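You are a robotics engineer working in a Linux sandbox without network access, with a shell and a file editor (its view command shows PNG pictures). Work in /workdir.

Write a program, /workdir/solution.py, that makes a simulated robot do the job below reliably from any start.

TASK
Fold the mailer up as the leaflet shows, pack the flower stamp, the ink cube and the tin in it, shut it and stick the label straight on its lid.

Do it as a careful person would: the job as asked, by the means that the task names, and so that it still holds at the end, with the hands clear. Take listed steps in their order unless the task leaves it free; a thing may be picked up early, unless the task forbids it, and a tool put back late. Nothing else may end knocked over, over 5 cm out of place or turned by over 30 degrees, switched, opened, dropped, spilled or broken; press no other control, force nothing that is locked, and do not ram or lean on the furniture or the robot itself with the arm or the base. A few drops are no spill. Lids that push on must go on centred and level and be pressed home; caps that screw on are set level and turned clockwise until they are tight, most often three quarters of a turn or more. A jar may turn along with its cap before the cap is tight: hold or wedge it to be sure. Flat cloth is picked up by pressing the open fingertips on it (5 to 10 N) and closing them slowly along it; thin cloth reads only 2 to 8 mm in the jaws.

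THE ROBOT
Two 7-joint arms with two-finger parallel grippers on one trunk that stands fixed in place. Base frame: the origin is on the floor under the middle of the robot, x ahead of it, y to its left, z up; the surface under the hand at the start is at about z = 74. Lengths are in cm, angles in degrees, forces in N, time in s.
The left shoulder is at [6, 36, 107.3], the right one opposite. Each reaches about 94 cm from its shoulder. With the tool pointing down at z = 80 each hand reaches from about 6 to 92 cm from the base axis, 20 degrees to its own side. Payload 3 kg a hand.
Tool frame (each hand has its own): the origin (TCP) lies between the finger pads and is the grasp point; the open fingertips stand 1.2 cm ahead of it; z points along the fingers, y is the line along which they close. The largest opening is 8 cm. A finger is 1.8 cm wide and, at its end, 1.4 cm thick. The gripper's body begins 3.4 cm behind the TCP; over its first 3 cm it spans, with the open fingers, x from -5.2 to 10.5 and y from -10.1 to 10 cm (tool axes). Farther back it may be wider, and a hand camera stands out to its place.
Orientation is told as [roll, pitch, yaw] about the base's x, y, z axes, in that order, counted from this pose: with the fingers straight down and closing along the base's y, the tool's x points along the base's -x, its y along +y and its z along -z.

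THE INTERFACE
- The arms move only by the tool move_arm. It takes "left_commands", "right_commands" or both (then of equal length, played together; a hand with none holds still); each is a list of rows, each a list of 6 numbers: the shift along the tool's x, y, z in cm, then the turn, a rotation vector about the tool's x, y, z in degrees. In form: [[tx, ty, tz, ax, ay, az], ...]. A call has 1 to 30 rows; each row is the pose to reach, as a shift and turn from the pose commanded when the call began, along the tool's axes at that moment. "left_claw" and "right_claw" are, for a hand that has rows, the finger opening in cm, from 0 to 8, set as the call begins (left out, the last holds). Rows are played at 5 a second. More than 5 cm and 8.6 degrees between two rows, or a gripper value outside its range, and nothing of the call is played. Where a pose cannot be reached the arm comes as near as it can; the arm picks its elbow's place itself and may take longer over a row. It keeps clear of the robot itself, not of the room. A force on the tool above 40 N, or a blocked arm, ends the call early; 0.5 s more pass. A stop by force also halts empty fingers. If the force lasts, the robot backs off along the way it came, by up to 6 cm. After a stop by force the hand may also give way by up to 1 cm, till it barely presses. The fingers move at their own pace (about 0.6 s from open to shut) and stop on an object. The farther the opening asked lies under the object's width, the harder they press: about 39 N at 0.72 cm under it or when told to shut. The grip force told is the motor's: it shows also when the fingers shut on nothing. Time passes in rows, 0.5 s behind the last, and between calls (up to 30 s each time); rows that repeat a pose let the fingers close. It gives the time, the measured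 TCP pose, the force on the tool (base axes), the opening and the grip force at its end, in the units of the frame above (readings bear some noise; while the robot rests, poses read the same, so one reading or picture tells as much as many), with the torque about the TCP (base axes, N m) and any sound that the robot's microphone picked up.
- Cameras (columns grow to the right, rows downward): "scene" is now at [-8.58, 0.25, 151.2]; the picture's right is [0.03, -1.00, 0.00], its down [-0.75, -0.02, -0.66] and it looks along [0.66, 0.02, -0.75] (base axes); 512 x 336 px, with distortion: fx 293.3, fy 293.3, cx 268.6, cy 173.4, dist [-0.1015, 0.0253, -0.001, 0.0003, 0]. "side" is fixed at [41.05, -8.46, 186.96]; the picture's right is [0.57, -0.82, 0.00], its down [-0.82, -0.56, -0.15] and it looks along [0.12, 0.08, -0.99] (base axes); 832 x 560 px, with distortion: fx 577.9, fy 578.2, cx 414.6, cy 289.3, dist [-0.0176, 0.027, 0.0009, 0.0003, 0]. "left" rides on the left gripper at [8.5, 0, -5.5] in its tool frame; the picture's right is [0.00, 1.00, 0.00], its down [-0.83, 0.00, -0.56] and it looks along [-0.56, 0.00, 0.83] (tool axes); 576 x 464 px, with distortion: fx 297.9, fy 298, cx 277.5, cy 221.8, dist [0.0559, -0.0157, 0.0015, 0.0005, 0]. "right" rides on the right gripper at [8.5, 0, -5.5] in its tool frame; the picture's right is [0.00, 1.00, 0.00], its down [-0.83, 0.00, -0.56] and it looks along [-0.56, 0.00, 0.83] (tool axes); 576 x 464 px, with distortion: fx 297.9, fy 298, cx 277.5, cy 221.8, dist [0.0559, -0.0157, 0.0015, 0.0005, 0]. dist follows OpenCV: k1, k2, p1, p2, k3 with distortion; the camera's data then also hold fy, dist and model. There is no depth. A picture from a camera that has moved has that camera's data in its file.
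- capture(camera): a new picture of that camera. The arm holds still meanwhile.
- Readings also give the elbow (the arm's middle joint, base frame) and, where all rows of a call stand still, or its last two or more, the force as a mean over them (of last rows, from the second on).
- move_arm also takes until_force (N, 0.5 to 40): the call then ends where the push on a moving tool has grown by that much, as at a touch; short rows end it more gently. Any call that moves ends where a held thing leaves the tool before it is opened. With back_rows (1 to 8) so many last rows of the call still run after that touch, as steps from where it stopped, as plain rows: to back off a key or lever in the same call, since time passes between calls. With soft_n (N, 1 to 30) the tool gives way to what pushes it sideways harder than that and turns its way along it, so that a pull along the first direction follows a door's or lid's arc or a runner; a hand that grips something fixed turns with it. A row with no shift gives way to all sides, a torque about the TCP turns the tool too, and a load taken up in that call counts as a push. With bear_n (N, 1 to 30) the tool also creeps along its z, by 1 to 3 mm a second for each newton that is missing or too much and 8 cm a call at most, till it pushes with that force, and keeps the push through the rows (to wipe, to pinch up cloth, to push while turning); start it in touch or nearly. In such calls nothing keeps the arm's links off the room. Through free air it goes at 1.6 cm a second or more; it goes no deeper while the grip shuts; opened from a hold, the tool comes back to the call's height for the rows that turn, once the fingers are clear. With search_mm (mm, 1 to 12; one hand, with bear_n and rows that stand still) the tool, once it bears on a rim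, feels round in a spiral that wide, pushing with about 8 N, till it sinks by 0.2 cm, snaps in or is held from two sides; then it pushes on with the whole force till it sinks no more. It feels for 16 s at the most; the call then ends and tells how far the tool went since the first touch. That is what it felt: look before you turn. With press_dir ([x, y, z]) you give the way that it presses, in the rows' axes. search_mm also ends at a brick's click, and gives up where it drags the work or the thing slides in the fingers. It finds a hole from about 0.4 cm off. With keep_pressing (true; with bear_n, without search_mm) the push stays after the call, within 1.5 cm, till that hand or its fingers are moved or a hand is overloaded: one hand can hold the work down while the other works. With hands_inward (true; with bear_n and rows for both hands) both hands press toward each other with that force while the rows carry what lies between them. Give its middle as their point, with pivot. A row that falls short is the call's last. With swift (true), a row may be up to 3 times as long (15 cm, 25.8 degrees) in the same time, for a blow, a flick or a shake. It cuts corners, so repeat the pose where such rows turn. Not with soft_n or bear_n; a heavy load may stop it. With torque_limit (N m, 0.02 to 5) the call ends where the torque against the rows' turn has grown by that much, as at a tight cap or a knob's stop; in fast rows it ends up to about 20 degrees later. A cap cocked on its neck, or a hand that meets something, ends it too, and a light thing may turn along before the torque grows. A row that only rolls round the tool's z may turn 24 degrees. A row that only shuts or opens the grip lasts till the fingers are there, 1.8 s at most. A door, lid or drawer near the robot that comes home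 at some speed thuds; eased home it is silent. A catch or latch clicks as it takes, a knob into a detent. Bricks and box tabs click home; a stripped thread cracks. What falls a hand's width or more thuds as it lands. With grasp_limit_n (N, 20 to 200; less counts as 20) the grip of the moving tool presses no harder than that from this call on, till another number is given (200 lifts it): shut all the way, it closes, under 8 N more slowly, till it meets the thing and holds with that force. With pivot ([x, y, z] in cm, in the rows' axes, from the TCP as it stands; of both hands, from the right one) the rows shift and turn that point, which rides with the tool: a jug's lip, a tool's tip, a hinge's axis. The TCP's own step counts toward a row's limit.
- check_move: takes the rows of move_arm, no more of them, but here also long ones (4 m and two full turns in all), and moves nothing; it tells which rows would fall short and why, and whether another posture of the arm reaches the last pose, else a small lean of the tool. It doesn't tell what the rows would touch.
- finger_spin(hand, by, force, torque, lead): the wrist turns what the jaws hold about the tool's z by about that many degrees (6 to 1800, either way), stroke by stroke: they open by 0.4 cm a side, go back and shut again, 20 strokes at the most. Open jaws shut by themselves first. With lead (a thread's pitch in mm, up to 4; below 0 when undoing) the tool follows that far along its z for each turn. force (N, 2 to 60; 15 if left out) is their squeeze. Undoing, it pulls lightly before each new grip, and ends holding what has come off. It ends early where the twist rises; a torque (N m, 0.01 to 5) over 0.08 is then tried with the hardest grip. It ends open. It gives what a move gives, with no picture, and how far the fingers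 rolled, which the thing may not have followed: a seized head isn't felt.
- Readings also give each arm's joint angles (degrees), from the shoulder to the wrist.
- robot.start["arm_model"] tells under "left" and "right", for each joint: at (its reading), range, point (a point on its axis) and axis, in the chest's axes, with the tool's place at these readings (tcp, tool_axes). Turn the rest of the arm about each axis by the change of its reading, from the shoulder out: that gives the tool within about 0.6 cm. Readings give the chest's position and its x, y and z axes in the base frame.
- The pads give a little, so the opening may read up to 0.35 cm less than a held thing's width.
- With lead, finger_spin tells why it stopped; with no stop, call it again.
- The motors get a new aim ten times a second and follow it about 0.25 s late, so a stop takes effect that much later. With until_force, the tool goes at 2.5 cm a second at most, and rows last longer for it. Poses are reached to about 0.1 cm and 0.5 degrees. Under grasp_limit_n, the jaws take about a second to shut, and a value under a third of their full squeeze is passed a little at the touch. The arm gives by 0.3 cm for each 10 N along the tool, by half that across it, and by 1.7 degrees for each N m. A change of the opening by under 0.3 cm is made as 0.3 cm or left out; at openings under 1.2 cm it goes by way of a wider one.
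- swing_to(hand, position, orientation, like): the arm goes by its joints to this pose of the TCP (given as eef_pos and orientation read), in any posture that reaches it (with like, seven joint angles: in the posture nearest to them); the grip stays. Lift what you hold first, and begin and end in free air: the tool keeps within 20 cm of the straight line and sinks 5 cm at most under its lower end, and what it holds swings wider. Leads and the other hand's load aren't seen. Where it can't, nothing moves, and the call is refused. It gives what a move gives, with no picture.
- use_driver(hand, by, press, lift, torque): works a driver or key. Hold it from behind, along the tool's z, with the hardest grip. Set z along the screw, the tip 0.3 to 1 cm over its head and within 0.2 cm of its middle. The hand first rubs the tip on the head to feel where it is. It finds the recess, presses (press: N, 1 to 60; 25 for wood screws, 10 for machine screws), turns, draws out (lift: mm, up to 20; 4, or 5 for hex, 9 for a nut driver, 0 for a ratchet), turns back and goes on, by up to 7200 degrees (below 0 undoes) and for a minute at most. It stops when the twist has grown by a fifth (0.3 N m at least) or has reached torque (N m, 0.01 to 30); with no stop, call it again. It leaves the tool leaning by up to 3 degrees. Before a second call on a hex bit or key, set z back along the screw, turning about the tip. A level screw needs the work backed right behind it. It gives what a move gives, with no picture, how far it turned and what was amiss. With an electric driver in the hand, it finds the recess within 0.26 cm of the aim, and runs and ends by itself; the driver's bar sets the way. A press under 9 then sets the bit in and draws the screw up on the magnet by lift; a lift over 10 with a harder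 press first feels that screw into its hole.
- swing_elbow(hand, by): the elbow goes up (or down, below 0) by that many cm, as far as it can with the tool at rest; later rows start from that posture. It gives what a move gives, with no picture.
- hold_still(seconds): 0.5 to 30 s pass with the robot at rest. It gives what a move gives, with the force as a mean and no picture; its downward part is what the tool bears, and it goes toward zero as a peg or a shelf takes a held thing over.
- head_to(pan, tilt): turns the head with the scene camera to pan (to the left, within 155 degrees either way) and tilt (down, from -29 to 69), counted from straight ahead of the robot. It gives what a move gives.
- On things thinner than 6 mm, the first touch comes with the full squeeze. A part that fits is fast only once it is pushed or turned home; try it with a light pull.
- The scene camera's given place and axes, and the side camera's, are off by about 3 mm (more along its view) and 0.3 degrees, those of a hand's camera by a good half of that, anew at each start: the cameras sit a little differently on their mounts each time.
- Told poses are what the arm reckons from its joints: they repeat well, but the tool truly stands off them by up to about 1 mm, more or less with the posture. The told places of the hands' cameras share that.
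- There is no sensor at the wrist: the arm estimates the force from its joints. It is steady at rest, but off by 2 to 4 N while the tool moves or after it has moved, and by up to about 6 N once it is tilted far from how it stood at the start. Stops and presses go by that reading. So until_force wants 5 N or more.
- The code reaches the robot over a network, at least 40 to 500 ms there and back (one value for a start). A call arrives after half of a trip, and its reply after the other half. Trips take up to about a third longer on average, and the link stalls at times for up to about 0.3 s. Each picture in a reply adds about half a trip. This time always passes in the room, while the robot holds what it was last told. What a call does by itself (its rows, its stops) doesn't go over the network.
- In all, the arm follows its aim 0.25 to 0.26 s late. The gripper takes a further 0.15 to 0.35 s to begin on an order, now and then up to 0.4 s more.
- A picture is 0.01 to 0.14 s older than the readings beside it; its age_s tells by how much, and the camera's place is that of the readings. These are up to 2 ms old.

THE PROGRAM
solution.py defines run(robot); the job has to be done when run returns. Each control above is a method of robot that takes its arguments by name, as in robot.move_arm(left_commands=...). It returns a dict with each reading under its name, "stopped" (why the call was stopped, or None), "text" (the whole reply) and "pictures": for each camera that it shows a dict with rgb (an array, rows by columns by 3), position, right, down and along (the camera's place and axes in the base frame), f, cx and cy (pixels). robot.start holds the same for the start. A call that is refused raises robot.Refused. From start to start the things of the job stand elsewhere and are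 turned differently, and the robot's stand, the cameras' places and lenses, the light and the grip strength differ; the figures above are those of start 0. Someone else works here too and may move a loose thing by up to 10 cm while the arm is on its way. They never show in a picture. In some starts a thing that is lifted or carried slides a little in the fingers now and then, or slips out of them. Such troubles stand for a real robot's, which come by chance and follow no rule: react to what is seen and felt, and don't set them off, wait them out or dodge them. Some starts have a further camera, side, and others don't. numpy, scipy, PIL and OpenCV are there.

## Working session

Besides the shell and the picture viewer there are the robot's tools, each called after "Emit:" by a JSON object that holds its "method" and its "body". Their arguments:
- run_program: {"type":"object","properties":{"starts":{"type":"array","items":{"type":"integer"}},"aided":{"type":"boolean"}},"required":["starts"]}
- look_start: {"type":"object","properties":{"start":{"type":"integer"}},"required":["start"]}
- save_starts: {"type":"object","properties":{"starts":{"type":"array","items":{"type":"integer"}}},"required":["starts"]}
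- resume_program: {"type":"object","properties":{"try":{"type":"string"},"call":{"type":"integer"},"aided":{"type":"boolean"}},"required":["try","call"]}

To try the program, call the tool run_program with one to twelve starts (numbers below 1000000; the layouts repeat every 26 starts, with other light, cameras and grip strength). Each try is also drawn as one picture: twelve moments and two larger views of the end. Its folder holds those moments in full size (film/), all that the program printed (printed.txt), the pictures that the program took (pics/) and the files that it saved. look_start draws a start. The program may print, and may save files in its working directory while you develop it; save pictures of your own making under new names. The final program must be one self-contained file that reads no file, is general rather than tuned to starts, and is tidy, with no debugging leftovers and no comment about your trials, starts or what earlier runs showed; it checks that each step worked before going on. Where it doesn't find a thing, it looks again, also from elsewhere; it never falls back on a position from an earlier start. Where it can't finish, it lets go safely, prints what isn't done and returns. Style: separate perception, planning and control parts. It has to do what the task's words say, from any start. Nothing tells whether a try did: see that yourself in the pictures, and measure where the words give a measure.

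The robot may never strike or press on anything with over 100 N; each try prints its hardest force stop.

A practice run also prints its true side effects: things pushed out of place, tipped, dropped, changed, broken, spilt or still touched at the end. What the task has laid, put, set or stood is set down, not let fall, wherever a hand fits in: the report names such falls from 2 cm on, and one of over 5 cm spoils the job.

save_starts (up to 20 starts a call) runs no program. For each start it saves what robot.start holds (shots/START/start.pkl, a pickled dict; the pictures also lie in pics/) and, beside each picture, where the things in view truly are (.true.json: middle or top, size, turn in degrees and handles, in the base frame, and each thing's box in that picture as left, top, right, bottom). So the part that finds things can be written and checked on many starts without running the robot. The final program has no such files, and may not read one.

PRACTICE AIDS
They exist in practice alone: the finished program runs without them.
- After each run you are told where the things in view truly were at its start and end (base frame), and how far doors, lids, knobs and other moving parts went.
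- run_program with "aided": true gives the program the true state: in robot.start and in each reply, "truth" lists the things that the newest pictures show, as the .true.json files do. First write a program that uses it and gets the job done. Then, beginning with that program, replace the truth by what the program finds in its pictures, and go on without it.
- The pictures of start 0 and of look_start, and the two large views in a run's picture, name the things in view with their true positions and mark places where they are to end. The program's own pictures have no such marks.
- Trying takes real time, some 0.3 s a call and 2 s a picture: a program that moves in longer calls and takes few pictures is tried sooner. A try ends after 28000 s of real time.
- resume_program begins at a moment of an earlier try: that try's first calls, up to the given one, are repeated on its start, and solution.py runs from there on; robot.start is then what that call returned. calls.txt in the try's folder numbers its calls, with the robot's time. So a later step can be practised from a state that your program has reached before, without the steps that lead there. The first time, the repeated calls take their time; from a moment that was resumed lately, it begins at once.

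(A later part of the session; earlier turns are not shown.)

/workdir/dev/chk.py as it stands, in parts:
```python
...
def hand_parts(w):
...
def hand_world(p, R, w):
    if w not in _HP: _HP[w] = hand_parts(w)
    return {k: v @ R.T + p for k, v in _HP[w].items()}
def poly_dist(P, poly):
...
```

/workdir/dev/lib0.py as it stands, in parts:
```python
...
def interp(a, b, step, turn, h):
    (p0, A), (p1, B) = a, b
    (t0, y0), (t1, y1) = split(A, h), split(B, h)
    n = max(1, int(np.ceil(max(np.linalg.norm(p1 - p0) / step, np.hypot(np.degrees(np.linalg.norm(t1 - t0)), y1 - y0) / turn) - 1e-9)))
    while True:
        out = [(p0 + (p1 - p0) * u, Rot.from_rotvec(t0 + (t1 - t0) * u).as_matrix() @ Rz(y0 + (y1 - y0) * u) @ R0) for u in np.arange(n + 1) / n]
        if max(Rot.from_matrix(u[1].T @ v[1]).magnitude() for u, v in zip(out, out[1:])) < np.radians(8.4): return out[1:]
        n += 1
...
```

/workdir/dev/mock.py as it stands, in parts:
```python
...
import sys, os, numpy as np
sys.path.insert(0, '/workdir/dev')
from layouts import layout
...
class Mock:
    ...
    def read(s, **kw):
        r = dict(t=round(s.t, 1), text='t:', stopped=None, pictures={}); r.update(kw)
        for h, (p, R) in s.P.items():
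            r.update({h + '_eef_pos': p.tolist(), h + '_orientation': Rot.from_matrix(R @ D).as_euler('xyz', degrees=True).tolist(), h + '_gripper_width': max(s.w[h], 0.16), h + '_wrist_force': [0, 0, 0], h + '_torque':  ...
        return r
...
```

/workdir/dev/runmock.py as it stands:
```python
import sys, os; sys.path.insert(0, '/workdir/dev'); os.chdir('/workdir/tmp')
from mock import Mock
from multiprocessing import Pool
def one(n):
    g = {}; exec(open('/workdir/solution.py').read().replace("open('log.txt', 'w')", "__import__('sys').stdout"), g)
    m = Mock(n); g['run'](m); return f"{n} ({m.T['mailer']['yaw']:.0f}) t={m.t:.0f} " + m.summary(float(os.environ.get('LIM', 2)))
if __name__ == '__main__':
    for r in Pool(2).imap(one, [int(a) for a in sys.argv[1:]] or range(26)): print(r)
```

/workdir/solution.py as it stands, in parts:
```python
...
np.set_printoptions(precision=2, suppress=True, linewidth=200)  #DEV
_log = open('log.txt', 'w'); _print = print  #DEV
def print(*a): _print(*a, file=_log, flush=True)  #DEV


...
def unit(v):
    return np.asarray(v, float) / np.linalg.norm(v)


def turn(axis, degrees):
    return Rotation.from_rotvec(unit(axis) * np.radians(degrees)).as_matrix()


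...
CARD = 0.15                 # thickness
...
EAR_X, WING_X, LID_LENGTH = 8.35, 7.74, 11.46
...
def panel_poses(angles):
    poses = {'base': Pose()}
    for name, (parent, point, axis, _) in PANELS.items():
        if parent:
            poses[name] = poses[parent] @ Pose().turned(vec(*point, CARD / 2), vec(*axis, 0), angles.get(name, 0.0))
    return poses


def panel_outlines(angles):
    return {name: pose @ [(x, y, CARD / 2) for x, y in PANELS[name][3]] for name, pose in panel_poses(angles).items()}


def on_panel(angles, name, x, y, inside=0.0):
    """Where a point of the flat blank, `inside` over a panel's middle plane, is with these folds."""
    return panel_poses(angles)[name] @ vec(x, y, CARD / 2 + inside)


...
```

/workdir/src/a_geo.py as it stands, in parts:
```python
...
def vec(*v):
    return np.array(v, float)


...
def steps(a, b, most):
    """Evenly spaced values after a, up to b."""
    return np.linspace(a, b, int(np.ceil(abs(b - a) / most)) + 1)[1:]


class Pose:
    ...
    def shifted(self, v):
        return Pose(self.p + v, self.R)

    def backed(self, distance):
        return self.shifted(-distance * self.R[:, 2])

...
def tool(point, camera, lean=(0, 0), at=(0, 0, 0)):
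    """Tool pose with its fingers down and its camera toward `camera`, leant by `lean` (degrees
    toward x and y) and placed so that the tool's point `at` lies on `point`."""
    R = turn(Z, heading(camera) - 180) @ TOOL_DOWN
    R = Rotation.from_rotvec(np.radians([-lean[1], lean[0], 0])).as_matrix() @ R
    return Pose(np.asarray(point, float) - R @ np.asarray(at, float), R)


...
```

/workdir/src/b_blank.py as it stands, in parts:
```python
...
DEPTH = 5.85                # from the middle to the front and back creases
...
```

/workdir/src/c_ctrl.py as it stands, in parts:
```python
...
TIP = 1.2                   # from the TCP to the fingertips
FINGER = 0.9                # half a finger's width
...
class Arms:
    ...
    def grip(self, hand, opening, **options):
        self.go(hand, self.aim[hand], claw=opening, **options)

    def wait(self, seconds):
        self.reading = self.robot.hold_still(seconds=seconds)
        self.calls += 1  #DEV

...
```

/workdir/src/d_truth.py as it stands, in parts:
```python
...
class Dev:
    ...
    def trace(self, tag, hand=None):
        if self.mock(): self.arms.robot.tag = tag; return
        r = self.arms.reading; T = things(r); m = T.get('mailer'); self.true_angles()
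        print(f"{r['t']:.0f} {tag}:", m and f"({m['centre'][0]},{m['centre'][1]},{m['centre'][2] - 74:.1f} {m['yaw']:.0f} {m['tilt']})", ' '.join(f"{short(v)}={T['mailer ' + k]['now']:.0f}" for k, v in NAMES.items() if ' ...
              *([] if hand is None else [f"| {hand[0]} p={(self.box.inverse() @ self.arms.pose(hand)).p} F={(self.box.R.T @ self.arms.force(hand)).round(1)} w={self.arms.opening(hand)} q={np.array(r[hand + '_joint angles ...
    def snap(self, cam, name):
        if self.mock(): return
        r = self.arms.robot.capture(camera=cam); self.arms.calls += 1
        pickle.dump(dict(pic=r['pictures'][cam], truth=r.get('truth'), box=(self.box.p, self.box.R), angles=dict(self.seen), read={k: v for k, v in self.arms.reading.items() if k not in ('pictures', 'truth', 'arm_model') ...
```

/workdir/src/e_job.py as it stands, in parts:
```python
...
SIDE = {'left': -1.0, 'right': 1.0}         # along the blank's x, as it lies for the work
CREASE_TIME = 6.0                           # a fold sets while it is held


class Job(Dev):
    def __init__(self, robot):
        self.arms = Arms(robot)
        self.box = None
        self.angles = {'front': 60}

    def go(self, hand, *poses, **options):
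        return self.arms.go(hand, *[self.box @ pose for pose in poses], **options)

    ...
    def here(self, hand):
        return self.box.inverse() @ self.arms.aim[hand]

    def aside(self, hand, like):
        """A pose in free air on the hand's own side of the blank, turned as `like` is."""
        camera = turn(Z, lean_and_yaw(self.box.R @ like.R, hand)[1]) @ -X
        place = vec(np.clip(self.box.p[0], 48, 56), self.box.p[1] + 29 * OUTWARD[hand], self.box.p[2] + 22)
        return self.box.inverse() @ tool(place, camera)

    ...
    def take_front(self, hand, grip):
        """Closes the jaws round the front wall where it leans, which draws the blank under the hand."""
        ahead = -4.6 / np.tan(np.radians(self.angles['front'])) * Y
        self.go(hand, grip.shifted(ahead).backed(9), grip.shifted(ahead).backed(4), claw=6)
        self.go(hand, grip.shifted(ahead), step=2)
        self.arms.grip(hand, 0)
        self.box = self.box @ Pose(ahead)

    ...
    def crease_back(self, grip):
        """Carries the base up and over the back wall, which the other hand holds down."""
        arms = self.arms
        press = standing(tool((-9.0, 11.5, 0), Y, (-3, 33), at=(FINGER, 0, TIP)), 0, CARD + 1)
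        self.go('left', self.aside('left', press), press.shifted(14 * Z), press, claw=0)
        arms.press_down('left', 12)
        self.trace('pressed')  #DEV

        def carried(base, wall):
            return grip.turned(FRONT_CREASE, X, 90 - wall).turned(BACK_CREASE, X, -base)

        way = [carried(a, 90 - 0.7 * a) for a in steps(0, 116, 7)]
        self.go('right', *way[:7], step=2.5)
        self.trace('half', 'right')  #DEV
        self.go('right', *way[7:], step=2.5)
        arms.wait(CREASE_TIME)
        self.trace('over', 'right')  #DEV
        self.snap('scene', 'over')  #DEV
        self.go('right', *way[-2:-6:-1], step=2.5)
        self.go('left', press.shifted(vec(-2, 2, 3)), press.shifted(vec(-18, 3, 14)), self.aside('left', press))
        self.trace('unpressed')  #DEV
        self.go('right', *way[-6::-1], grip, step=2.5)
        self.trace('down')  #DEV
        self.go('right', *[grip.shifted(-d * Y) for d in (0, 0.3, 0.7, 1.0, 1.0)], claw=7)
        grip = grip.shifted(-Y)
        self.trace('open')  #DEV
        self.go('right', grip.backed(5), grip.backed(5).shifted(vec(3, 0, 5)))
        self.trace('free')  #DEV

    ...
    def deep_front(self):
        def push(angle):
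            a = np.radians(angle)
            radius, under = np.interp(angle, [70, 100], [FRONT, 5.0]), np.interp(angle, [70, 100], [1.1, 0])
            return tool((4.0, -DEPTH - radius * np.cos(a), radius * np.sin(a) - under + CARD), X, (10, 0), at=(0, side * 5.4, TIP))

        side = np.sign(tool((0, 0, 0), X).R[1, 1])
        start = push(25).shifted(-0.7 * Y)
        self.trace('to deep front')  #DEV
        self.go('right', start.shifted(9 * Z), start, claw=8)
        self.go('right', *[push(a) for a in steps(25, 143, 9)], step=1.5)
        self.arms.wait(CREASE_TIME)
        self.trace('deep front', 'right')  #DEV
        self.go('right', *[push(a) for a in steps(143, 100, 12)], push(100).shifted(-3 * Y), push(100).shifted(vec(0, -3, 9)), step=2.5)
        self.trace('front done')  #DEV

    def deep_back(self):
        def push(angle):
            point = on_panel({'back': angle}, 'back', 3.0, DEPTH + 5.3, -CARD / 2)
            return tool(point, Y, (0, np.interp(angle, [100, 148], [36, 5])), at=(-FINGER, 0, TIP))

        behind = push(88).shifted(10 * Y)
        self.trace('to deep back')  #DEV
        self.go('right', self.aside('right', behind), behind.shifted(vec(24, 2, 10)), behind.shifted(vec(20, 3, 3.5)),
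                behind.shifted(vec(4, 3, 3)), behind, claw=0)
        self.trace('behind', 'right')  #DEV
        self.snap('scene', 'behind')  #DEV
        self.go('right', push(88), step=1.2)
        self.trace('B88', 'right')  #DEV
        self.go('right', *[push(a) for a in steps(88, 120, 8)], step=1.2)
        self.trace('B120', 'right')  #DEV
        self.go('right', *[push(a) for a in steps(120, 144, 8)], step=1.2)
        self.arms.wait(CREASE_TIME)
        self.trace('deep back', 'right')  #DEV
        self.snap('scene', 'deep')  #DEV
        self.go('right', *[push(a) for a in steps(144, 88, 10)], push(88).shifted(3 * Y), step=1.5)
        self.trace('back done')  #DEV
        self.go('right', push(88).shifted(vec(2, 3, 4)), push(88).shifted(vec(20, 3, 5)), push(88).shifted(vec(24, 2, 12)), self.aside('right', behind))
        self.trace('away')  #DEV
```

```bash
cd /workdir && ./L 1 400
```

```text
/workdir/runs/024_start25 03:26:54
== place_blank call 0
35 to pinch: (50.2,-3.6,0.1 -83 0) 
43 pinched: (48.9,-3.8,0.1 -83 0) F=83 | r p=[ 5.14 -5.22  5.84] F=[-0.6  8.2 16.8] w=0.21 q=[ -4  22  37 149  25   4 -92]
46 placed: (50.0,-3.6,0.1 -90 0) F=91
54 pressed: (50.2,-3.6,0.1 -90 0) F=89
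56 half: (51.9,-3.8,4.4 -88 38) F=68 B=35 lid=3 Lbe=2 Lw=2 | r p=[ 5.11 -0.81 14.4 ] F=[ 0.9 -1.8 -2.3] w=0.16 q=[ -3  16  31 131  21  41 -78]
66 over: (58.2,-3.7,5.7 -88 106) F=24 B=106 | r p=[ 5.18 14.04 16.26] F=[-0.7  3.5  9.8] w=0.18 q=[  0  46  24  79  11  83 -67]
70 unpressed: (55.8,-3.4,5.9 -89 81) F=37 B=81
74 down: (50.2,-3.4,0.1 -90 0) F=90 B=47
77 open: (51.5,-3.3,0.1 -88 0) F=52 B=48
78 free: (51.5,-3.3,0.1 -88 0) F=52 B=48
== hold_flap('left') call 17
== deep_front call 20
84 to deep front: (51.5,-3.3,0.1 -88 0) F=52
97 deep front: (51.7,-3.3,0.1 -88 0) F=137 B=48 | r p=[ 4.39 -7.11  5.23] F=[-2.1  0.1 -0.9] w=8.0 q=[  6  23  24 143  -6   9 -56]
100 front done: (51.7,-3.3,0.1 -88 0) F=80 B=48
== deep_back call 24
100 to deep back: (51.7,-3.3,0.1 -88 0) F=80 B=48
   >> 104.8 ['right hand out of reach, approached as far as the arm can: row 18 (row 18: the arm is stretched; short by 1.0 cm and 0.0 degrees)']
['line 491, in run', 'e 1, in <module>', 'line 466, in deep_back', 'line 315, in go', 'line 245, in go', 'line 220, in move', 'line 241, in _play', "    raise Trouble('a move was cut short')", '<run_path>.Trouble: a move was cut short'] [[22.5, 29.1, 4.9, 134.7, 51.1, 13.9, -110.9], [1.5, 74.5, 17.4, 25.0, -12.9, 117.1, -172.3]]
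== end call 25
```

```bash
cd /workdir && python3 - <<'E'
s=open('src/e_job.py').read()
a=s.index("        behind = push(88)")
s=s[:a]+'''        def behind_tuck(angle):
            a = np.radians(angle)
            return tool((3.0, DEPTH + 23.4 * np.cos(a), 23.4 * np.sin(a) - 2.6), Y, (0, np.interp(angle, [60, 100], [0, 20])),
                        at=(-FINGER, 0, TIP))

        start = behind_tuck(34).shifted(Y)
        self.trace('to deep back')  #DEV
        self.go('right', self.aside('right', start).shifted(4 * Z), start.shifted(vec(8, -2, 15)), start.shifted(12 * Z), start, claw=0)
        self.go('right', *[behind_tuck(a) for a in steps(34, 96, 8)], step=3)
        self.trace('behind', 'right')  #DEV
        self.go('right', push(88).shifted(vec(0, -0.5, 8)), push(88), step=2.5, swing=4)
        self.trace('B88', 'right')  #DEV
        self.go('right', *[push(a) for a in steps(88, 120, 8)], step=1.2)
        self.trace('B120', 'right')  #DEV
        self.go('right', *[push(a) for a in steps(120, 148, 7)], step=1.2)
        self.arms.wait(CREASE_TIME)
        self.trace('deep back', 'right')  #DEV
        self.snap('scene', 'deep')  #DEV
        self.go('right', *[push(a) for a in steps(148, 88, 10)], push(88).shifted(4 * Y), step=1.5)
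        self.trace('back done')  #DEV
        self.go('right', push(88).shifted(vec(2, 4, 5)), push(88).shifted(vec(24, 3, 12)), self.aside('right', start))
        self.trace('away')  #DEV
        self.snap('scene', 'walls')  #DEV
'''
s=s.replace("steps(25, 143, 9)","steps(25, 149, 9)").replace("steps(143, 100, 12)","steps(149, 100, 12)")
a=s.index("        ahead = -4.6"); b=s.index("        self.box = self.box @ Pose(ahead)")
s=s[:a]+'''        ahead = -3.8 / np.tan(np.radians(self.angles['front'])) * Y
        over = grip.shifted(ahead)
        self.go(hand, over.backed(9), over.backed(4), claw=6)
        self.go(hand, over.backed(-0.9), step=2)
        self.go(hand, over.backed(-0.9), over.backed(-0.9), over.backed(-0.6), over, over, claw=0)
'''+s[b:]
s=s.replace("steps(0, 116, 7)","steps(0, 114, 7)")
open('src/e_job.py','w').write(s)
E
./build place_blank "hold_flap('left')" deep_front deep_back; OMP_NUM_THREADS=1 python3 dev/runmock.py 25
```

```text
25 (-84) t=96 placed:l.table 1.6; free:l.board 1.3
```

Emit:
{"method": "resume_program", "body": {"try": "runs/022_start25", "call": 13, "aided": true}}

```text
start 25: the program ran to its end; ended at 114 s after 28 calls; force stops 1, the hardest at 41 N; side effects: kit box lid is still touched; kit box left inner is still touched; picture: runs/025_start25/film.png
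truly, at the start (base frame, cm): mailer middle [50.1, -3.6, 74.1], turned -84.0 degrees; flower stamp middle [59.6, 36.7, 75.8], turned -58.0 degrees; mailer inside top [50.5, -3.5, 74.2], turned -84.0 degrees; ink cube middle [52.3, 32.8, 75.8], turned -68.0 degrees; tin middle [44.9, 29.0, 75.7], turned -62.0 degrees; label middle [55.3, -38.5, 81.5], turned -76.0 degrees; mailer right back ear middle [60.1, -13.5, 74.1], turned to 0.0 degrees (shut 90.0, open 0.0); mailer right lid wing middle [69.0, -11.6, 74.1], turned to 0.0 degrees (shut 90.0, open 0.0); label feeder middle [59.5, -37.5, 77.7], turned -76.0 degrees; mailer right inner wall middle [52.1, -21.8, 74.1], turned to 0.0 degrees (shut 90.0, open 0.0); mailer right wall top middle [51.8, -18.5, 74.1], turned to 0.0 degrees (shut 90.0, open 0.0); mailer right outer wall middle [51.4, -15.2, 74.1], turned to -0.0 degrees (shut 90.0, open 0.0); mailer back wall middle [59.0, -2.6, 74.1], turned to -0.0 degrees (shut 90.0, open 0.0); mailer lid middle [67.8, -1.6, 74.1], turned to -0.0 degrees (shut 90.0, open 0.0); project board middle [52.3, 32.8, 74.4], turned -62.0 degrees; mailer left inner wall middle [48.1, 14.6, 74.1], turned to 0.0 degrees (shut 90.0, open 0.0)
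truly, at the end (base frame, cm): mailer middle [51.3, -3.7, 74.1], turned -89.0 degrees; flower stamp middle [59.6, 36.7, 75.8], turned -58.0 degrees; mailer inside top [51.7, -3.7, 74.2], turned -89.0 degrees; ink cube middle [52.3, 32.8, 75.8], turned -68.0 degrees; tin middle [44.9, 29.0, 75.7], turned -62.0 degrees; label middle [55.3, -38.5, 81.5], turned -76.0 degrees; mailer left inner wall middle [51.1, 14.6, 74.1], turned to 0.4 degrees (shut 90.0, open 0.0); mailer left wall top middle [51.1, 11.3, 74.1], turned to -0.4 degrees (shut 90.0, open 0.0); mailer back wall middle [58.1, -3.6, 77.1], turned to 72.1 degrees (shut 90.0, open 0.0); mailer lid middle [53.3, -3.7, 80.0], turned to 108.0 degrees (shut 90.0, open 0.0); mailer left outer wall middle [51.2, 8.0, 74.1], turned to 0.0 degrees (shut 90.0, open 0.0); mailer right lid wing middle [53.3, -13.8, 80.0], turned to 0.1 degrees (shut 90.0, open 0.0); mailer right back ear middle [58.2, -14.6, 76.9], turned to 0.0 degrees (shut 90.0, open 0.0); mailer left lid wing middle [53.1, 6.4, 80.0], turned to 0.7 degrees (shut 90.0, open 0.0); mailer left back ear middle [57.9, 7.3, 76.9], turned to 0.3 degrees (shut 90.0, open 0.0); mailer left front ear middle [44.3, 7.1, 76.9], turned to -1.0 degrees (shut 90.0, open 0.0)
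truly, parts that move: mailer right back ear turns from 90 (shut) to 0 (open) degrees: 0 at the start, 0 to 0 on the way, 0 at the end; mailer right lid wing turns from 90 (shut) to 0 (open) degrees: 0 at the start, 0 to 0.1 on the way, 0.1 at the end; mailer right inner wall turns from 90 (shut) to 0 (open) degrees: 0 at the start, 0 to 0 on the way, 0 at the end; mailer right wall top turns from 90 (shut) to 0 (open) degrees: 0 at the start, 0 to 0 on the way, 0 at the end; mailer right outer wall turns from 90 (shut) to 0 (open) degrees: -0 at the start, -0 to 0.5 on the way, 0.1 at the end; mailer back wall turns from 90 (shut) to 0 (open) degrees: -0 at the start, -0 to 108.1 on the way, 72.1 at the end; mailer lid turns from 90 (shut) to 0 (open) degrees: -0 at the start, -0.1 to 121.1 on the way, 108 at the end; mailer left inner wall turns from 90 (shut) to 0 (open) degrees: 0 at the start, 0 to 0.7 on the way, 0.4 at the end
```

```bash
cd /workdir && ./L 1 400
```

```text
/workdir/runs/025_start25 03:32:00
== place_blank call 0
35 to pinch: (50.2,-3.6,0.1 -83 0) 
44 pinched: (48.1,-4.2,0.4 -83 2) F=87 B=2 | r p=[ 5.12 -5.82  4.9 ] F=[ 0.1 -0.1  0. ] w=0.16 q=[ -4  24  36 148  24   5 -92]
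47 placed: (50.1,-3.9,0.4 -90 3) F=86 B=3
55 pressed: (50.2,-3.9,0.4 -90 3) F=86 B=3
57 half: (52.1,-4.0,5.2 -90 45) F=59 B=37 lid=8 | r p=[ 5.17 -0.96 13.46] F=[ 2.  -2.7 -2.1] w=0.16 q=[ -4  16  31 132  21  39 -78]
67 over: (58.6,-4.0,6.0 -89 113) F=11 B=108 lid=5 | r p=[ 5.18 13.33 14.92] F=[-2.2 -0.9 -2. ] w=0.16 q=[ -1  45  24  82  11  79 -68]
72 unpressed: (57.0,-3.9,6.7 -90 76) F=39 B=72
75 down: (50.2,-3.9,0.4 -90 3) F=86 B=48
77 open: (51.4,-3.7,0.1 -89 0) F=40 B=49
79 free: (51.4,-3.7,0.1 -89 0) F=40 B=49
== hold_flap('left') call 17
== deep_front call 20
85 to deep front: (51.4,-3.7,0.1 -89 0) F=40
97 deep front: (51.7,-3.7,0.1 -88 0) F=148 B=49 Lfe=-14 Rfe=-14 | r p=[ 4.29 -6.85  4.01] F=[-0.  -1.9  2.4] w=7.97 q=[  9  25  21 143  -6   6 -55]
100 front done: (51.7,-3.7,0.1 -88 0) F=86 B=49
== deep_back call 24
100 to deep back: (51.7,-3.7,0.1 -88 0) F=86 B=49
110 behind: (51.7,-3.7,0.1 -88 0) F=86 B=94 lid=4 | r p=[ 3.11  4.53 21.71] F=[1.  4.3 0.5] w=0.0 q=[   1   24   29  104   -3   69 -149]
112 B88: (51.7,-3.7,0.1 -88 0) B=56 lid=121 tuck=-4 | r p=[3.1  8.33 6.86] F=[ 1.8 10.5 15.6] w=0.0 q=[   6   54   25   77   -6   82 -151]
   >> 114.1 ['stopped in row 4 (right hand): the force on the tool passed its limit at 41 N (the readings are from after the stop); the commanded pose is now the measured one']
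['line 497, in run', 'e 1, in <module>', 'line 477, in deep_back', 'line 315, in go', 'line 245, in go', 'line 220, in move', 'line 241, in _play', "    raise Trouble('a move was cut short')", '<run_path>.Trouble: a move was cut short'] [[24.3, 29.5, 3.1, 133.7, 50.4, 15.4, -111.7], [3.9, 41.6, 26.3, 100.3, -9.3, 60.4, -148.6]]
== end call 28
```

```bash
cd /workdir && python3 - <<'E'
s=open('src/e_job.py').read()
s=s.replace("(0, np.interp(angle, [60, 100], [0, 20]))","(0, np.interp(angle, [55, 85], [0, 48]))")
s=s.replace("steps(34, 96, 8)], step=3)","steps(34, 85, 6)], step=3)")
s=s.replace("np.interp(angle, [100, 148], [36, 5])","np.interp(angle, [86, 148], [48, 5])")
s=s.replace("push(88).shifted(vec(0, -0.5, 8)), push(88), step=2.5, swing=4)","push(84), step=2)")
s=s.replace("steps(25, 149, 9)","steps(25, 146, 9)").replace("steps(149, 100, 12)","steps(146, 100, 12)")
s=s.replace("over.backed(-0.9), step=2","over.backed(-0.6), step=2").replace("over.backed(-0.9), over.backed(-0.9), over.backed(-0.6), over, over","over.backed(-0.6), over.backed(-0.6), over.backed(-0.4), over, over")
open('src/e_job.py','w').write(s)
E
./build deep_back; OMP_NUM_THREADS=1 python3 dev/runmock.py 25; tail -5 runs/025_start25/calls.txt
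```

```text
25 (-84) t=30 
37 100.0 s move_arm
38 105.8 s move_arm
39 109.9 s move_arm
40 112.3 s move_arm
41 114.1 s move_arm
```

Emit:
{"method": "resume_program", "body": {"try": "runs/025_start25", "call": 37, "aided": true}}

```text
start 25: the program ran to its end; ended at 124 s after 8 calls; force stops 0; side effects: kit box left inner is still touched; picture: runs/026_start25/film.png
truly, at the start (base frame, cm): mailer middle [50.1, -3.6, 74.1], turned -84.0 degrees; flower stamp middle [59.6, 36.7, 75.8], turned -58.0 degrees; mailer inside top [50.5, -3.5, 74.2], turned -84.0 degrees; ink cube middle [52.3, 32.8, 75.8], turned -68.0 degrees; tin middle [44.9, 29.0, 75.7], turned -62.0 degrees; label middle [55.3, -38.5, 81.5], turned -76.0 degrees; mailer right back ear middle [60.1, -13.5, 74.1], turned to 0.0 degrees (shut 90.0, open 0.0); mailer right lid wing middle [69.0, -11.6, 74.1], turned to 0.0 degrees (shut 90.0, open 0.0); label feeder middle [59.5, -37.5, 77.7], turned -76.0 degrees; mailer right inner wall middle [52.1, -21.8, 74.1], turned to 0.0 degrees (shut 90.0, open 0.0); mailer right wall top middle [51.8, -18.5, 74.1], turned to 0.0 degrees (shut 90.0, open 0.0); mailer right outer wall middle [51.4, -15.2, 74.1], turned to -0.0 degrees (shut 90.0, open 0.0); mailer back wall middle [59.0, -2.6, 74.1], turned to -0.0 degrees (shut 90.0, open 0.0); mailer lid middle [67.8, -1.6, 74.1], turned to -0.0 degrees (shut 90.0, open 0.0); project board middle [52.3, 32.8, 74.4], turned -62.0 degrees; mailer left inner wall middle [48.1, 14.6, 74.1], turned to 0.0 degrees (shut 90.0, open 0.0)
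truly, at the end (base frame, cm): mailer middle [51.6, -3.7, 74.1], turned -89.0 degrees; flower stamp middle [59.6, 36.7, 75.8], turned -58.0 degrees; mailer inside top [52.0, -3.7, 74.2], turned -89.0 degrees; ink cube middle [52.3, 32.8, 75.8], turned -68.0 degrees; tin middle [44.9, 29.0, 75.7], turned -62.0 degrees; mailer left inner wall middle [51.1, 14.6, 74.1], turned to 0.6 degrees (shut 90.0, open 0.0); mailer left wall top middle [51.2, 11.3, 74.1], turned to -0.6 degrees (shut 90.0, open 0.0); mailer back wall middle [57.8, -3.6, 77.2], turned to 83.4 degrees (shut 90.0, open 0.0); mailer left outer wall middle [51.3, 8.0, 74.1], turned to -0.0 degrees (shut 90.0, open 0.0); mailer lid middle [58.7, -3.6, 86.0], turned to 0.5 degrees (shut 90.0, open 0.0); mailer left front ear middle [45.2, 7.0, 77.0], turned to -1.0 degrees (shut 90.0, open 0.0); mailer left back ear middle [57.5, 7.4, 77.0], turned to -1.0 degrees (shut 90.0, open 0.0); mailer right back ear middle [58.1, -14.5, 77.0], turned to -1.0 degrees (shut 90.0, open 0.0); mailer right lid wing middle [59.0, -13.6, 86.1], turned to 0.1 degrees (shut 90.0, open 0.0); mailer left lid wing middle [58.5, 6.5, 86.1], turned to 0.7 degrees (shut 90.0, open 0.0); mailer right outer wall middle [51.9, -15.4, 74.1], turned to 0.0 degrees (shut 90.0, open 0.0)
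truly, parts that move: mailer right back ear turns from 90 (shut) to 0 (open) degrees: 0 at the start, -11.1 to 0 on the way, -1 at the end; mailer right lid wing turns from 90 (shut) to 0 (open) degrees: 0 at the start, 0 to 0.1 on the way, 0.1 at the end; mailer right inner wall turns from 90 (shut) to 0 (open) degrees: 0 at the start, 0 to 0 on the way, -0 at the end; mailer right wall top turns from 90 (shut) to 0 (open) degrees: 0 at the start, 0 to 0 on the way, 0 at the end; mailer right outer wall turns from 90 (shut) to 0 (open) degrees: -0 at the start, -0 to 0.5 on the way, 0 at the end; mailer back wall turns from 90 (shut) to 0 (open) degrees: -0 at the start, -0 to 145.9 on the way, 83.4 at the end; mailer lid turns from 90 (shut) to 0 (open) degrees: -0 at the start, -0.6 to 8.3 on the way, 0.5 at the end; mailer left inner wall turns from 90 (shut) to 0 (open) degrees: 0 at the start, 0 to 0.7 on the way, 0.6 at the end
```

```bash
cd /workdir && ./L 1 400
```

```text
/workdir/runs/026_start25 03:36:57
== deep_back call 0
100 to deep back: (51.7,-3.7,0.1 -88 0) F=86 B=49
110 behind: (51.7,-3.7,0.1 -88 0) B=83 lid=2 | r p=[ 2.98  9.4  20.89] F=[0.5 4.6 0.1] w=0.0 q=[   9   60   27   47    0  117 -149]
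112 B88: (51.7,-3.7,0.1 -88 0) B=84 | r p=[2.98 7.96 5.53] F=[-0.6  1.6 -0.5] w=0.0 q=[   9   68   25   56   -3  102 -152]
114 B120: (51.6,-3.7,0.1 -88 0) B=119 | r p=[2.99 4.6  5.49] F=[ 1.4  3.6 -2.1] w=0.0 q=[   4   44   26   99   -9   62 -148]
122 deep back: (51.6,-3.7,0.1 -89 0) F=86 B=146 lid=2 Lbe=-11 Rbe=-11 | r p=[2.97 2.51 4.22] F=[-1.9  3.8  1.5] w=0.0 q=[   7   35   22  118  -18   34 -139]
   >> 124.3 ['right hand out of reach, approached as far as the arm can: row 9 (row 9: the arm is stretched; short by 0.6 cm and 0.0 degrees)']
['line 497, in run', 'e 1, in <module>', 'line 483, in deep_back', 'line 315, in go', 'line 245, in go', 'line 220, in move', 'line 241, in _play', "    raise Trouble('a move was cut short')", '<run_path>.Trouble: a move was cut short'] [[24.2, 29.5, 3.4, 133.7, 51.2, 15.1, -111.6], [14.5, 81.2, 24.7, 30.4, -5.8, 113.6, -153.8]]
== end call 8
```

```bash
cd /workdir && python3 - <<'E'
s=open('src/e_job.py').read()
s=s.replace('''class Job(Dev):''','''def jaws_across(hand, point, skew=0.0, lean=0.0, reach=0.0):
    """Jaws along the blank's x, camera toward the front. `skew` swings the hand's outer end to the front;
    the place on the fingertips' line that lies `reach` outward of their middle comes to `point`."""
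    s = SIDE[hand]
    return tool(point, turn(Z, -s * skew) @ -Y, (s * lean, 0), at=(0, s * reach, TIP))


def ear_push(hand, wall, tilt, angle):
    """The outer finger's pad on an ear that is folded by `angle`; its wall stands at `tilt`."""
    name, toward = f'{hand} {wall} ear', 1 if wall == 'back' else -1
    panel = panel_poses({wall: tilt, name: angle})[name]
    point = panel @ vec(SIDE[hand] * (EAR_X + 4.3), toward * (DEPTH + 2.0), 0)
    skew = np.interp(angle, [40, 145], [-35, -20] if wall == 'back' else [35, 15])
    pose = jaws_across(hand, (*point[:2], 2.0), skew, reach=4.0)
    inward = unit(panel.R[:, 2] * (1, 1, 0))
    return pose.shifted(-FINGER * abs(inward @ pose.R[:, 0]) * inward)


def ear_hook(hand, tilt, angle):
    """The far finger behind a back ear, the hand leaning out past the lid's wing."""
    s, name = SIDE[hand], f'{hand} back ear'
    point = on_panel({'back': tilt, name: angle}, name, s * (EAR_X + 3.9), DEPTH + 3.0, -CARD / 2)
    return tool(point, s * X, (s * 35, 0), at=(-FINGER, -s * 4.0, TIP))


class Job(Dev):''')
s+='''
    def crease_ear(self, hand, wall, first):
        tilt = 85
        start = ear_push(hand, wall, tilt, first - 14)
        self.go(hand, start.shifted(vec(0, -1.5, 12)), start.shifted(4.5 * Z), start, claw=8)
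        self.trace(f'at {wall} ear', hand)  #DEV
        self.go(hand, *[ear_push(hand, wall, tilt, a) for a in steps(first - 14, 149, 11)], step=1.5)
        self.arms.wait(CREASE_TIME)
        self.trace(f'deep {wall} ear', hand)  #DEV
        self.go(hand, *[ear_push(hand, wall, tilt, a) for a in steps(149, 66, 14)], step=1.5)
        self.trace(f'{wall} ear back', hand)  #DEV
        self.go(hand, self.here(hand).shifted(vec(0, -0.5, 6)))

    def fold_ears(self, hand):
        s = SIDE[hand]
        self.go(hand, self.aside(hand, ear_push(hand, 'front', 85, 0)))
        self.crease_ear(hand, 'front', -5)
        start = ear_hook(hand, 83, -20)
        self.go(hand, start.shifted(vec(s * 5, -6, 9)), start.shifted(vec(s * 4, 0, 5)), start)
        self.trace('hook', hand)  #DEV
        self.go(hand, *[ear_hook(hand, 83, a) for a in steps(-20, 70, 12)], step=1.5)
        self.arms.wait(2)
        self.trace('hooked', hand)  #DEV
        self.go(hand, ear_hook(hand, 83, 45), ear_hook(hand, 83, 20), ear_hook(hand, 83, 20).shifted(vec(s * 4, -1, 6)),
                start.shifted(vec(s * 5, -9, 11)))
        self.trace('unhooked', hand)  #DEV
        self.crease_ear(hand, 'back', 38)
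        self.trace('ears done')  #DEV
        self.snap('scene', hand + '_ears')  #DEV
'''
s=s.replace("push(88).shifted(4 * Y), step=1.5)","push(88).shifted(1.5 * Y), step=1.5)")
s=s.replace("self.go('right', push(88).shifted(vec(2, 4, 5)), push(88).shifted(vec(24, 3, 12)), self.aside('right', start))","self.go('right', push(88).shifted(vec(3, 1.5, 5)), push(88).shifted(vec(21, 1.5, 9)), self.aside('right', start))")
open('src/e_job.py','w').write(s)
E
./build; cat > dev/pc.py <<'E'
"""clearance of planned poses against the panels"""
import sys; sys.path.insert(0,'/workdir/dev')
import os; os.chdir('/workdir/tmp')
exec(open('/workdir/solution.py').read().replace("open('log.txt', 'w')", "sys.stdout"))
from chk import hand_world, poly_dist
def pc(tag, pose, w, angles, lim=0.8):
    out=[]
    for k,P in hand_world(pose.p,pose.R,w).items():
        if P[:,2].min()<lim: out.append(f'{k}|table {P[:,2].min():.1f}')
        for n,poly in panel_outlines(angles).items():
            d=poly_dist(P,poly)
            if d<(lim if k!='finger' else 0.3): out.append(f'{k}|{n} {d:.1f}')
    print(tag, pose.p.round(1), '; '.join(out))
E
cat > tmp/t1.py <<'E'
exec(open('/workdir/dev/pc.py').read())
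for h in ('right','left'):
  for a in (-19,0,45,90,120,145): pc(f'{h} front {a}', ear_push(h,'front',85,a),8,{'front':85,'back':83,h+' front ear':max(a,0)})
  for a in (-20,0,30,50,70): pc(f'hook {a}', ear_hook(h,83,a),8,{'front':85,'back':83,h+' front ear':85,h+' back ear':max(a,0)})
  if h=='left': break
  for a in (24,45,66,90,120,145): pc(f'back {a}', ear_push(h,'back',85,a),8,{'front':85,'back':83,h+' front ear':85,h+' back ear':max(a,38)})
E
python3 tmp/t1.py
```

```text
right front -19 [ 15.4 -10.6   3.2] finger|right front ear -0.1; body|front 0.4; body|right front ear 0.4
right front 0 [15.9 -9.1  3.2] finger|right front ear -0.1; body|front 0.5; body|right front ear 0.5
right front 45 [14.9 -5.4  3.2] finger|right front ear -0.1; body|right front ear 0.4
right front 90 [12.4 -3.5  3.2] finger|right front ear -0.1; body|right front ear 0.4
right front 120 [10.6 -3.3  3.2] finger|right front ear -0.1; body|right front ear 0.4
right front 145 [ 9.2 -3.8  3.2] finger|right front ear -0.1; body|front 0.6; body|right front ear 0.5
hook -20 [13.4  3.6  3.3] 
hook 0 [13.7  2.3  3.5] finger|right back ear -0.1
hook 30 [13.2  0.3  3.7] finger|right back ear 0.0
hook 50 [12.3 -0.7  3.9] finger|right back ear -0.0
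hook 70 [11.2 -1.4  4. ] finger|right back ear -0.0; body|right wing 0.2
back 24 [15.8  7.1  3.2] finger|right back ear -0.1; body|right back ear 0.4; body|right wing -0.1; flange|right wing 0.1
back 45 [14.9  5.4  3.2] finger|right back ear -0.1; body|right back ear 0.4; body|right wing -0.1; block|right wing -0.1; flange|right wing -0.0
back 66 [13.7  4.3  3.2] finger|right back ear -0.1; body|right back ear 0.3; body|right wing -0.1; block|right wing -0.1; flange|right wing 0.0
back 90 [12.4  3.6  3.2] finger|right back ear -0.1; body|right back ear 0.4; body|right wing -0.1; block|back 0.7; block|lid 0.2; block|right wing -0.1; flange|right wing -0.0
back 120 [10.6  3.5  3.2] finger|right back ear -0.1; body|right back ear 0.4; body|right wing -0.1; block|back 0.7; block|lid -0.1; block|right wing -0.1; flange|lid 0.4; flange|right wing -0.1
back 145 [9.1 4.2 3.2] finger|right back ear -0.1; body|back 0.5; body|lid 0.0; body|right back ear 0.4; body|right wing -0.1; block|back 0.7; block|lid -0.1; block|right wing -0.1; flange|lid -0.1; flange|tuck -0.0; flange|right wing -0.1; plug|right wing 0.7
left front -19 [-15.4 -10.6   3.2] finger|left front ear -0.1; body|front 0.4; body|left front ear 0.5
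left front 0 [-15.9  -9.1   3.2] finger|left front ear -0.1; body|front 0.5; body|left front ear 0.5
left front 45 [-14.9  -5.4   3.2] finger|left front ear -0.1; body|left front ear 0.5
left front 90 [-12.4  -3.5   3.2] finger|left front ear -0.1; body|left front ear 0.4
left front 120 [-10.6  -3.3   3.2] finger|left front ear -0.1; body|left front ear 0.4
left front 145 [-9.2 -3.8  3.2] finger|left front ear -0.1; body|front 0.6; body|left front ear 0.5
hook -20 [-13.4   3.6   3.3] 
hook 0 [-13.7   2.3   3.5] finger|left back ear -0.1
hook 30 [-13.2   0.3   3.7] finger|left back ear -0.0
hook 50 [-12.3  -0.7   3.9] finger|left back ear 0.0
hook 70 [-11.2  -1.4   4. ] finger|left back ear 0.0; body|left wing 0.2
```

```bash
cd /workdir && sed -i 's/at=(0, s \* reach, TIP))/at=(0, -s * reach, TIP))/; s/(\*point\[:2\], 2.0), skew/(*point[:2], 2.2), skew/' src/e_job.py && ./build "fold_ears('right')" && python3 tmp/t1.py | grep -v ^left | head -17; OMP_NUM_THREADS=1 python3 dev/runmock.py 25; tail -2 runs/026_start25/calls.txt
```

```text
right front -19 [ 8.8 -6.   3.4] body|front 0.6; body|right front ear 0.6
right front 0 [ 9.4 -4.5  3.4] finger|right front ear -0.1; body|front 0.6; body|right front ear 0.6
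right front 45 [ 8.2 -0.9  3.4] finger|right front ear -0.1; body|lid 0.6; body|right front ear 0.7
right front 90 [ 5.2 -0.   3.4] finger|right front ear -0.0; body|right front ear 0.6
right front 120 [ 3.1 -0.6  3.4] finger|right front ear -0.0; body|right front ear 0.6
right front 145 [ 1.5 -1.8  3.4] finger|right front ear -0.0; body|right front ear 0.7
hook -20 [13.4  3.6  3.3] 
hook 0 [13.7  2.3  3.5] finger|right back ear -0.1
hook 30 [13.2  0.3  3.7] finger|right back ear 0.0
hook 50 [12.3 -0.7  3.9] finger|right back ear -0.0
hook 70 [11.2 -1.4  4. ] finger|right back ear -0.0; body|right wing 0.2
back 24 [9.2 2.5 3.4] body|right back ear 0.6; body|right wing -0.1; block|lid -0.1; block|right wing -0.1; flange|lid 0.8; flange|right wing 0.5; plug|right wing 0.8
back 45 [8.3 0.9 3.4] finger|right back ear -0.1; body|front 0.7; body|right back ear 0.6; body|right wing -0.0; block|lid 0.2; block|right wing 0.6
back 66 [6.9 0.1 3.4] finger|right back ear -0.1; body|front 0.6; body|right back ear 0.6; body|right wing 0.5
back 90 [ 5.3 -0.1  3.4] finger|right back ear -0.0; body|front 0.6; body|right back ear 0.5; body|right wing 0.7
back 120 [3.2 0.3 3.4] finger|right back ear 0.0; body|right back ear 0.6; body|right wing 0.8; block|lid 0.7
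back 145 [1.6 1.4 3.4] finger|right back ear 0.0; body|lid 0.7; body|right back ear 0.6; body|right wing 0.2; block|lid -0.1
25 (-84) t=44 front ear back:r.feeder -0.1; hooked:r.feeder 0.8
44 121.8 s capture
45 124.3 s move_arm
```

```bash
cd /workdir && cat > tmp/t2.py <<'E'
exec(open('/workdir/dev/pc.py').read())
import itertools
from chk import hand_parts
W=float(sys.argv[1])
HP=hand_parts(W); B=np.vstack([v[::3] for k,v in HP.items() if k!='finger']); F=HP['finger'][::3]; F=F[F[:,1]>0]
def pose(e,skew,lx,ly,z=2.4,r=4.0):
    name='right back ear'; panel=panel_poses({'back':83,name:e})[name]
    p=panel@vec(EAR_X+r,DEPTH+z,0)
    P=tool((*p[:2],z),turn(Z,-skew)@-Y,(lx,ly),at=(0,-W/2,TIP)); inw=unit(panel.R[:,2]*(1,1,0))
    return P.shifted(-FINGER*abs(inw@P.R[:,0])*inw)
def clear(e,P):
    O=panel_outlines({'front':85,'back':83,'right back ear':max(e,0)}); b=P@B; f=P@F
    return min(min(poly_dist(b,O[n]) for n in ('right wing','lid'))-0.3,min(poly_dist(b,O[n]) for n in ('back','right back ear','front','right front ear'))+0.5,b[:,2].min(),min(poly_dist(f,O[n]) for n in ('front','right front ear','back','right back ear')))
for e in (-15,15,40,60,80,100,120,147):
    res=[]
    for sk in (-90,-75,-60,-45,-30,-15,0):
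        best=max((round(min(clear(e,pose(e,sk,lx,ly)),1.0)-lx*0.004+ly*0.01,2),lx,ly) for lx in (0,12,24,34) for ly in (0,-10))
        res.append(f'{sk}:{best[0]:.1f}({best[1]},{best[2]})')
    print(e,*res)
E
(OMP_NUM_THREADS=1 python3 tmp/t2.py 5.5 > tmp/a.txt &  OMP_NUM_THREADS=1 python3 tmp/t2.py 3.5 > tmp/b.txt; wait; cat tmp/a.txt tmp/b.txt)
```

```text
-15 -90:0.4(34,-10) -75:-0.4(0,0) -60:-0.4(0,0) -45:-0.4(0,0) -30:-0.4(0,0) -15:-0.4(0,0) 0:-0.4(0,0)
15 -90:0.9(34,0) -75:0.6(34,-10) -60:0.1(34,-10) -45:-0.4(0,0) -30:-0.4(0,0) -15:-0.4(0,0) 0:-0.4(0,0)
40 -90:0.7(34,0) -75:0.9(34,0) -60:0.8(34,-10) -45:0.6(24,-10) -30:-0.4(0,0) -15:-0.4(0,0) 0:-0.4(0,0)
60 -90:0.1(34,0) -75:0.8(34,0) -60:0.9(34,0) -45:0.8(24,-10) -30:0.6(12,-10) -15:-0.1(34,-10) 0:-0.4(0,0)
80 -90:-0.4(0,0) -75:0.1(34,0) -60:0.9(34,0) -45:0.9(34,0) -30:0.8(12,-10) -15:0.4(12,-10) 0:0.1(0,-10)
100 -90:-0.4(0,0) -75:-0.4(0,0) -60:0.1(34,0) -45:0.9(34,0) -30:0.8(12,-10) -15:0.5(12,-10) 0:0.1(0,-10)
120 -90:-0.4(0,0) -75:-0.4(0,0) -60:-0.3(34,-10) -45:0.7(34,-10) -30:0.8(24,-10) -15:0.3(12,-10) 0:-0.1(0,-10)
147 -90:-0.3(0,0) -75:-0.4(0,0) -60:-0.4(0,0) -45:-0.4(0,0) -30:0.1(34,-10) -15:-0.4(0,0) 0:-0.4(0,0)
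-15 -90:-0.3(0,0) -75:-0.4(0,0) -60:-0.4(0,0) -45:-0.4(0,0) -30:-0.4(0,0) -15:-0.4(0,0) 0:-0.4(0,0)
15 -90:0.6(34,0) -75:0.5(34,-10) -60:-0.4(0,0) -45:-0.4(0,0) -30:-0.4(0,0) -15:-0.4(0,0) 0:-0.4(0,0)
40 -90:0.5(34,-10) -75:0.9(34,0) -60:0.8(34,-10) -45:-0.1(24,-10) -30:-0.4(34,-10) -15:-0.4(0,0) 0:-0.4(0,0)
60 -90:-0.1(34,0) -75:0.6(34,0) -60:0.7(34,-10) -45:0.8(34,-10) -30:0.1(12,-10) -15:-0.1(34,-10) 0:-0.4(0,0)
80 -90:-0.4(0,0) -75:0.2(34,-10) -60:0.7(34,0) -45:0.8(24,-10) -30:0.5(12,-10) -15:0.1(0,-10) 0:0.1(0,-10)
100 -90:-0.3(0,0) -75:-0.4(0,0) -60:0.5(34,-10) -45:0.8(24,-10) -30:0.7(12,-10) -15:0.2(0,-10) 0:0.1(0,-10)
120 -90:-0.3(0,0) -75:-0.4(0,0) -60:-0.4(0,0) -45:0.6(34,-10) -30:0.5(12,-10) -15:0.0(0,-10) 0:-0.1(0,-10)
147 -90:-0.4(0,0) -75:-0.4(0,0) -60:-0.4(0,0) -45:-0.4(0,0) -30:-0.4(0,0) -15:-0.4(0,0) 0:-0.4(0,0)
```

```bash
cd /workdir && python3 - <<'E'
s=open('src/e_job.py').read()
a=s.index("def jaws_across"); b=s.index("class Job")
s=s[:a]+'''def jaws_across(hand, point, skew=0.0, lean=(0, 0), reach=0.0):
    """Jaws along the blank's x, camera toward the front. `skew` swings the hand's outer end to the front;
    the place on the fingertips' line that lies `reach` outward of their middle comes to `point`."""
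    s = SIDE[hand]
    return tool(point, turn(Z, -s * skew) @ -Y, (s * lean[0], lean[1]), at=(0, -s * reach, TIP))


def ear_push(hand, wall, angle):
    """The outer finger's pad on an ear that is folded by `angle`. At the back the hand leans past the lid's wing."""
    name, back = f'{hand} {wall} ear', wall == 'back'
    panel = panel_poses({wall: 84, name: angle})[name]
    point = panel @ vec(SIDE[hand] * (EAR_X + 4.1), (1 if back else -1) * (DEPTH + 2.2), 0)
    if back:
        skew, lean = np.interp(angle, [10, 40, 100, 147], [-90, -72, -45, -33]), (33, np.interp(angle, [40, 120], [-3, -11]))
    else:
        skew, lean = np.interp(angle, [40, 145], [35, 15]), (0, 0)
    pose = jaws_across(hand, (*point[:2], 2.3), skew, lean, EAR_OPENING / 2)
    inward = unit(panel.R[:, 2] * (1, 1, 0))
    return pose.shifted(-FINGER * abs(inward @ pose.R[:, 0]) * inward)


'''+s[b:]
s=s.replace("CREASE_TIME = 6.0 ","EAR_OPENING = 7.0\nCREASE_TIME = 6.0 ")
s=s[:s.index("    def crease_ear")]+'''    def crease_ear(self, hand, wall):
        self.trace(f'at {wall} ear', hand)  #DEV
        self.go(hand, *[ear_push(hand, wall, a) for a in steps(-16, 149, 11)], step=1.5)
        self.arms.wait(CREASE_TIME)
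        self.trace(f'deep {wall} ear', hand)  #DEV
        self.go(hand, *[ear_push(hand, wall, a) for a in steps(149, 66, 14)], step=1.5)
        self.trace(f'{wall} ear back', hand)  #DEV

    def fold_ears(self, hand):
        s = SIDE[hand]
        start = ear_push(hand, 'back', -16)
        self.go(hand, self.aside(hand, start), start.shifted(vec(s * 5, -3, 11)), start.shifted(vec(s * 4, 0, 5)), start, claw=EAR_OPENING)
        self.crease_ear(hand, 'back')
        start = ear_push(hand, 'front', -16)
        self.go(hand, self.here(hand).shifted(vec(s * 2, -1, 5)), self.here(hand).shifted(vec(s * 2, -6, 8)),
                start.shifted(vec(0, -1, 8)), start)
        self.crease_ear(hand, 'front')
        self.go(hand, self.here(hand).shifted(vec(0, -1, 7)))
        self.trace('ears done')  #DEV
        self.snap('scene', hand + '_ears')  #DEV
'''
open('src/e_job.py','w').write(s)
E
./build "fold_ears('right')"; cat > tmp/t1.py <<'E'
exec(open('/workdir/dev/pc.py').read())
h='right'
for a in (-16,0,25,50,70,90,120,147): pc(f'back {a}', ear_push(h,'back',a),7,{'front':85,'back':83,h+' back ear':max(a,0)},0.6)
for a in (-16,0,45,90,120,145): pc(f'{h} front {a}', ear_push(h,'front',a),7,{'front':85,'back':83,h+' back ear':85,h+' front ear':max(a,0)},0.6)
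E
python3 tmp/t1.py;  OMP_NUM_THREADS=1 python3 dev/runmock.py 25
```

```text
back -16 [12.8  3.9  3.1] 
back 0 [13.1  2.6  3.1] finger|right back ear -0.1
back 25 [12.3  1.1  3.4] finger|right back ear -0.1
back 50 [10.8 -0.1  3.8] finger|right front ear 0.0; finger|right back ear -0.0
back 70 [ 9.3 -0.7  4. ] finger|front -0.0; finger|right front ear 0.1; finger|right back ear -0.0
back 90 [ 7.6 -0.9  4.2] finger|front 0.3; finger|right back ear 0.0
back 120 [ 5.3 -0.4  4.3] finger|right back ear 0.0; cam|right front ear 0.2
back 147 [3.5 0.9 4.5] finger|right back ear -0.1; cam|right front ear -0.1
right front -16 [ 9.2 -6.1  3.5] 
right front 0 [ 9.6 -4.9  3.5] finger|right front ear -0.1
right front 45 [ 8.5 -1.4  3.5] finger|right front ear -0.1
right front 90 [ 5.7 -0.5  3.5] finger|right front ear -0.0
right front 120 [ 3.7 -1.   3.5] finger|right front ear -0.0
right front 145 [ 2.1 -2.1  3.5] finger|right front ear -0.0
25 (-84) t=34 :r.feeder 0.2
```

```bash
cd /workdir && python3 - <<'E'
s=open('tmp/t2.py').read()
s=s[:s.index("for e in (-15")]+'''
from scipy.optimize import minimize
x=np.array([-90,33,-3,4.2])
for e in (-16,10,40,70,100,125,148):
    x0=x.copy()
    f=lambda v:-min(clear(e,pose(e,v[0],v[1],v[2],2.4,np.clip(v[3],3.8,4.6))),0.9)+1e-4*((v-x0)**2).sum()+2e-3*max(0,-v[2]-8)**2+2e-2*max(0,v[1]-35)**2
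    best=min((minimize(f,x0+d,method='Nelder-Mead',options=dict(maxfev=120,initial_simplex=np.vstack([x0+d,x0+d+np.diag([8,-6,-4,0.3])]))) for d in ([0,0,0,0],[15,-5,-3,0])),key=lambda r:r.fun)
    x=best.x; print(W,e,x.round(1),round(clear(e,pose(e,*x[:3],2.4,np.clip(x[3],3.8,4.6))),2))
'''
open('tmp/t3.py','w').write(s)
E
(OMP_NUM_THREADS=1 python3 tmp/t3.py 5.5 > tmp/a.txt &  OMP_NUM_THREADS=1 python3 tmp/t3.py 6.3 > tmp/b.txt; wait; cat tmp/a.txt tmp/b.txt)
```

```text
5.5 -16 [-95.5  33.8  -8.1   4.2] 0.9
5.5 10 [-95.5  33.8  -8.    4.2] 1.11
5.5 40 [-95.5  33.8  -8.    4.5] 0.91
5.5 70 [-90.2  34.6  -9.1   4.9] -0.01
5.5 100 [-56.6  35.1  -0.5   5. ] 0.9
5.5 125 [-38.3  32.3  -6.9   4.7] 0.9
5.5 148 [-23.1  15.5 -15.7   4.7] 0.9
6.3 -16 [-92.9  33.3  -7.    4.3] 0.9
6.3 10 [-92.9  33.3  -7.    4.3] 1.34
6.3 40 [-93.3  34.4  -4.7   4.2] 0.92
6.3 70 [-90.8  34.4  -6.    4.3] -0.02
6.3 100 [-70.5  35.   -8.4   4.5] -0.04
6.3 125 [-41.2  32.2  -7.    4.8] 0.9
6.3 148 [-23.3  20.9 -14.    4.7] 0.9
```

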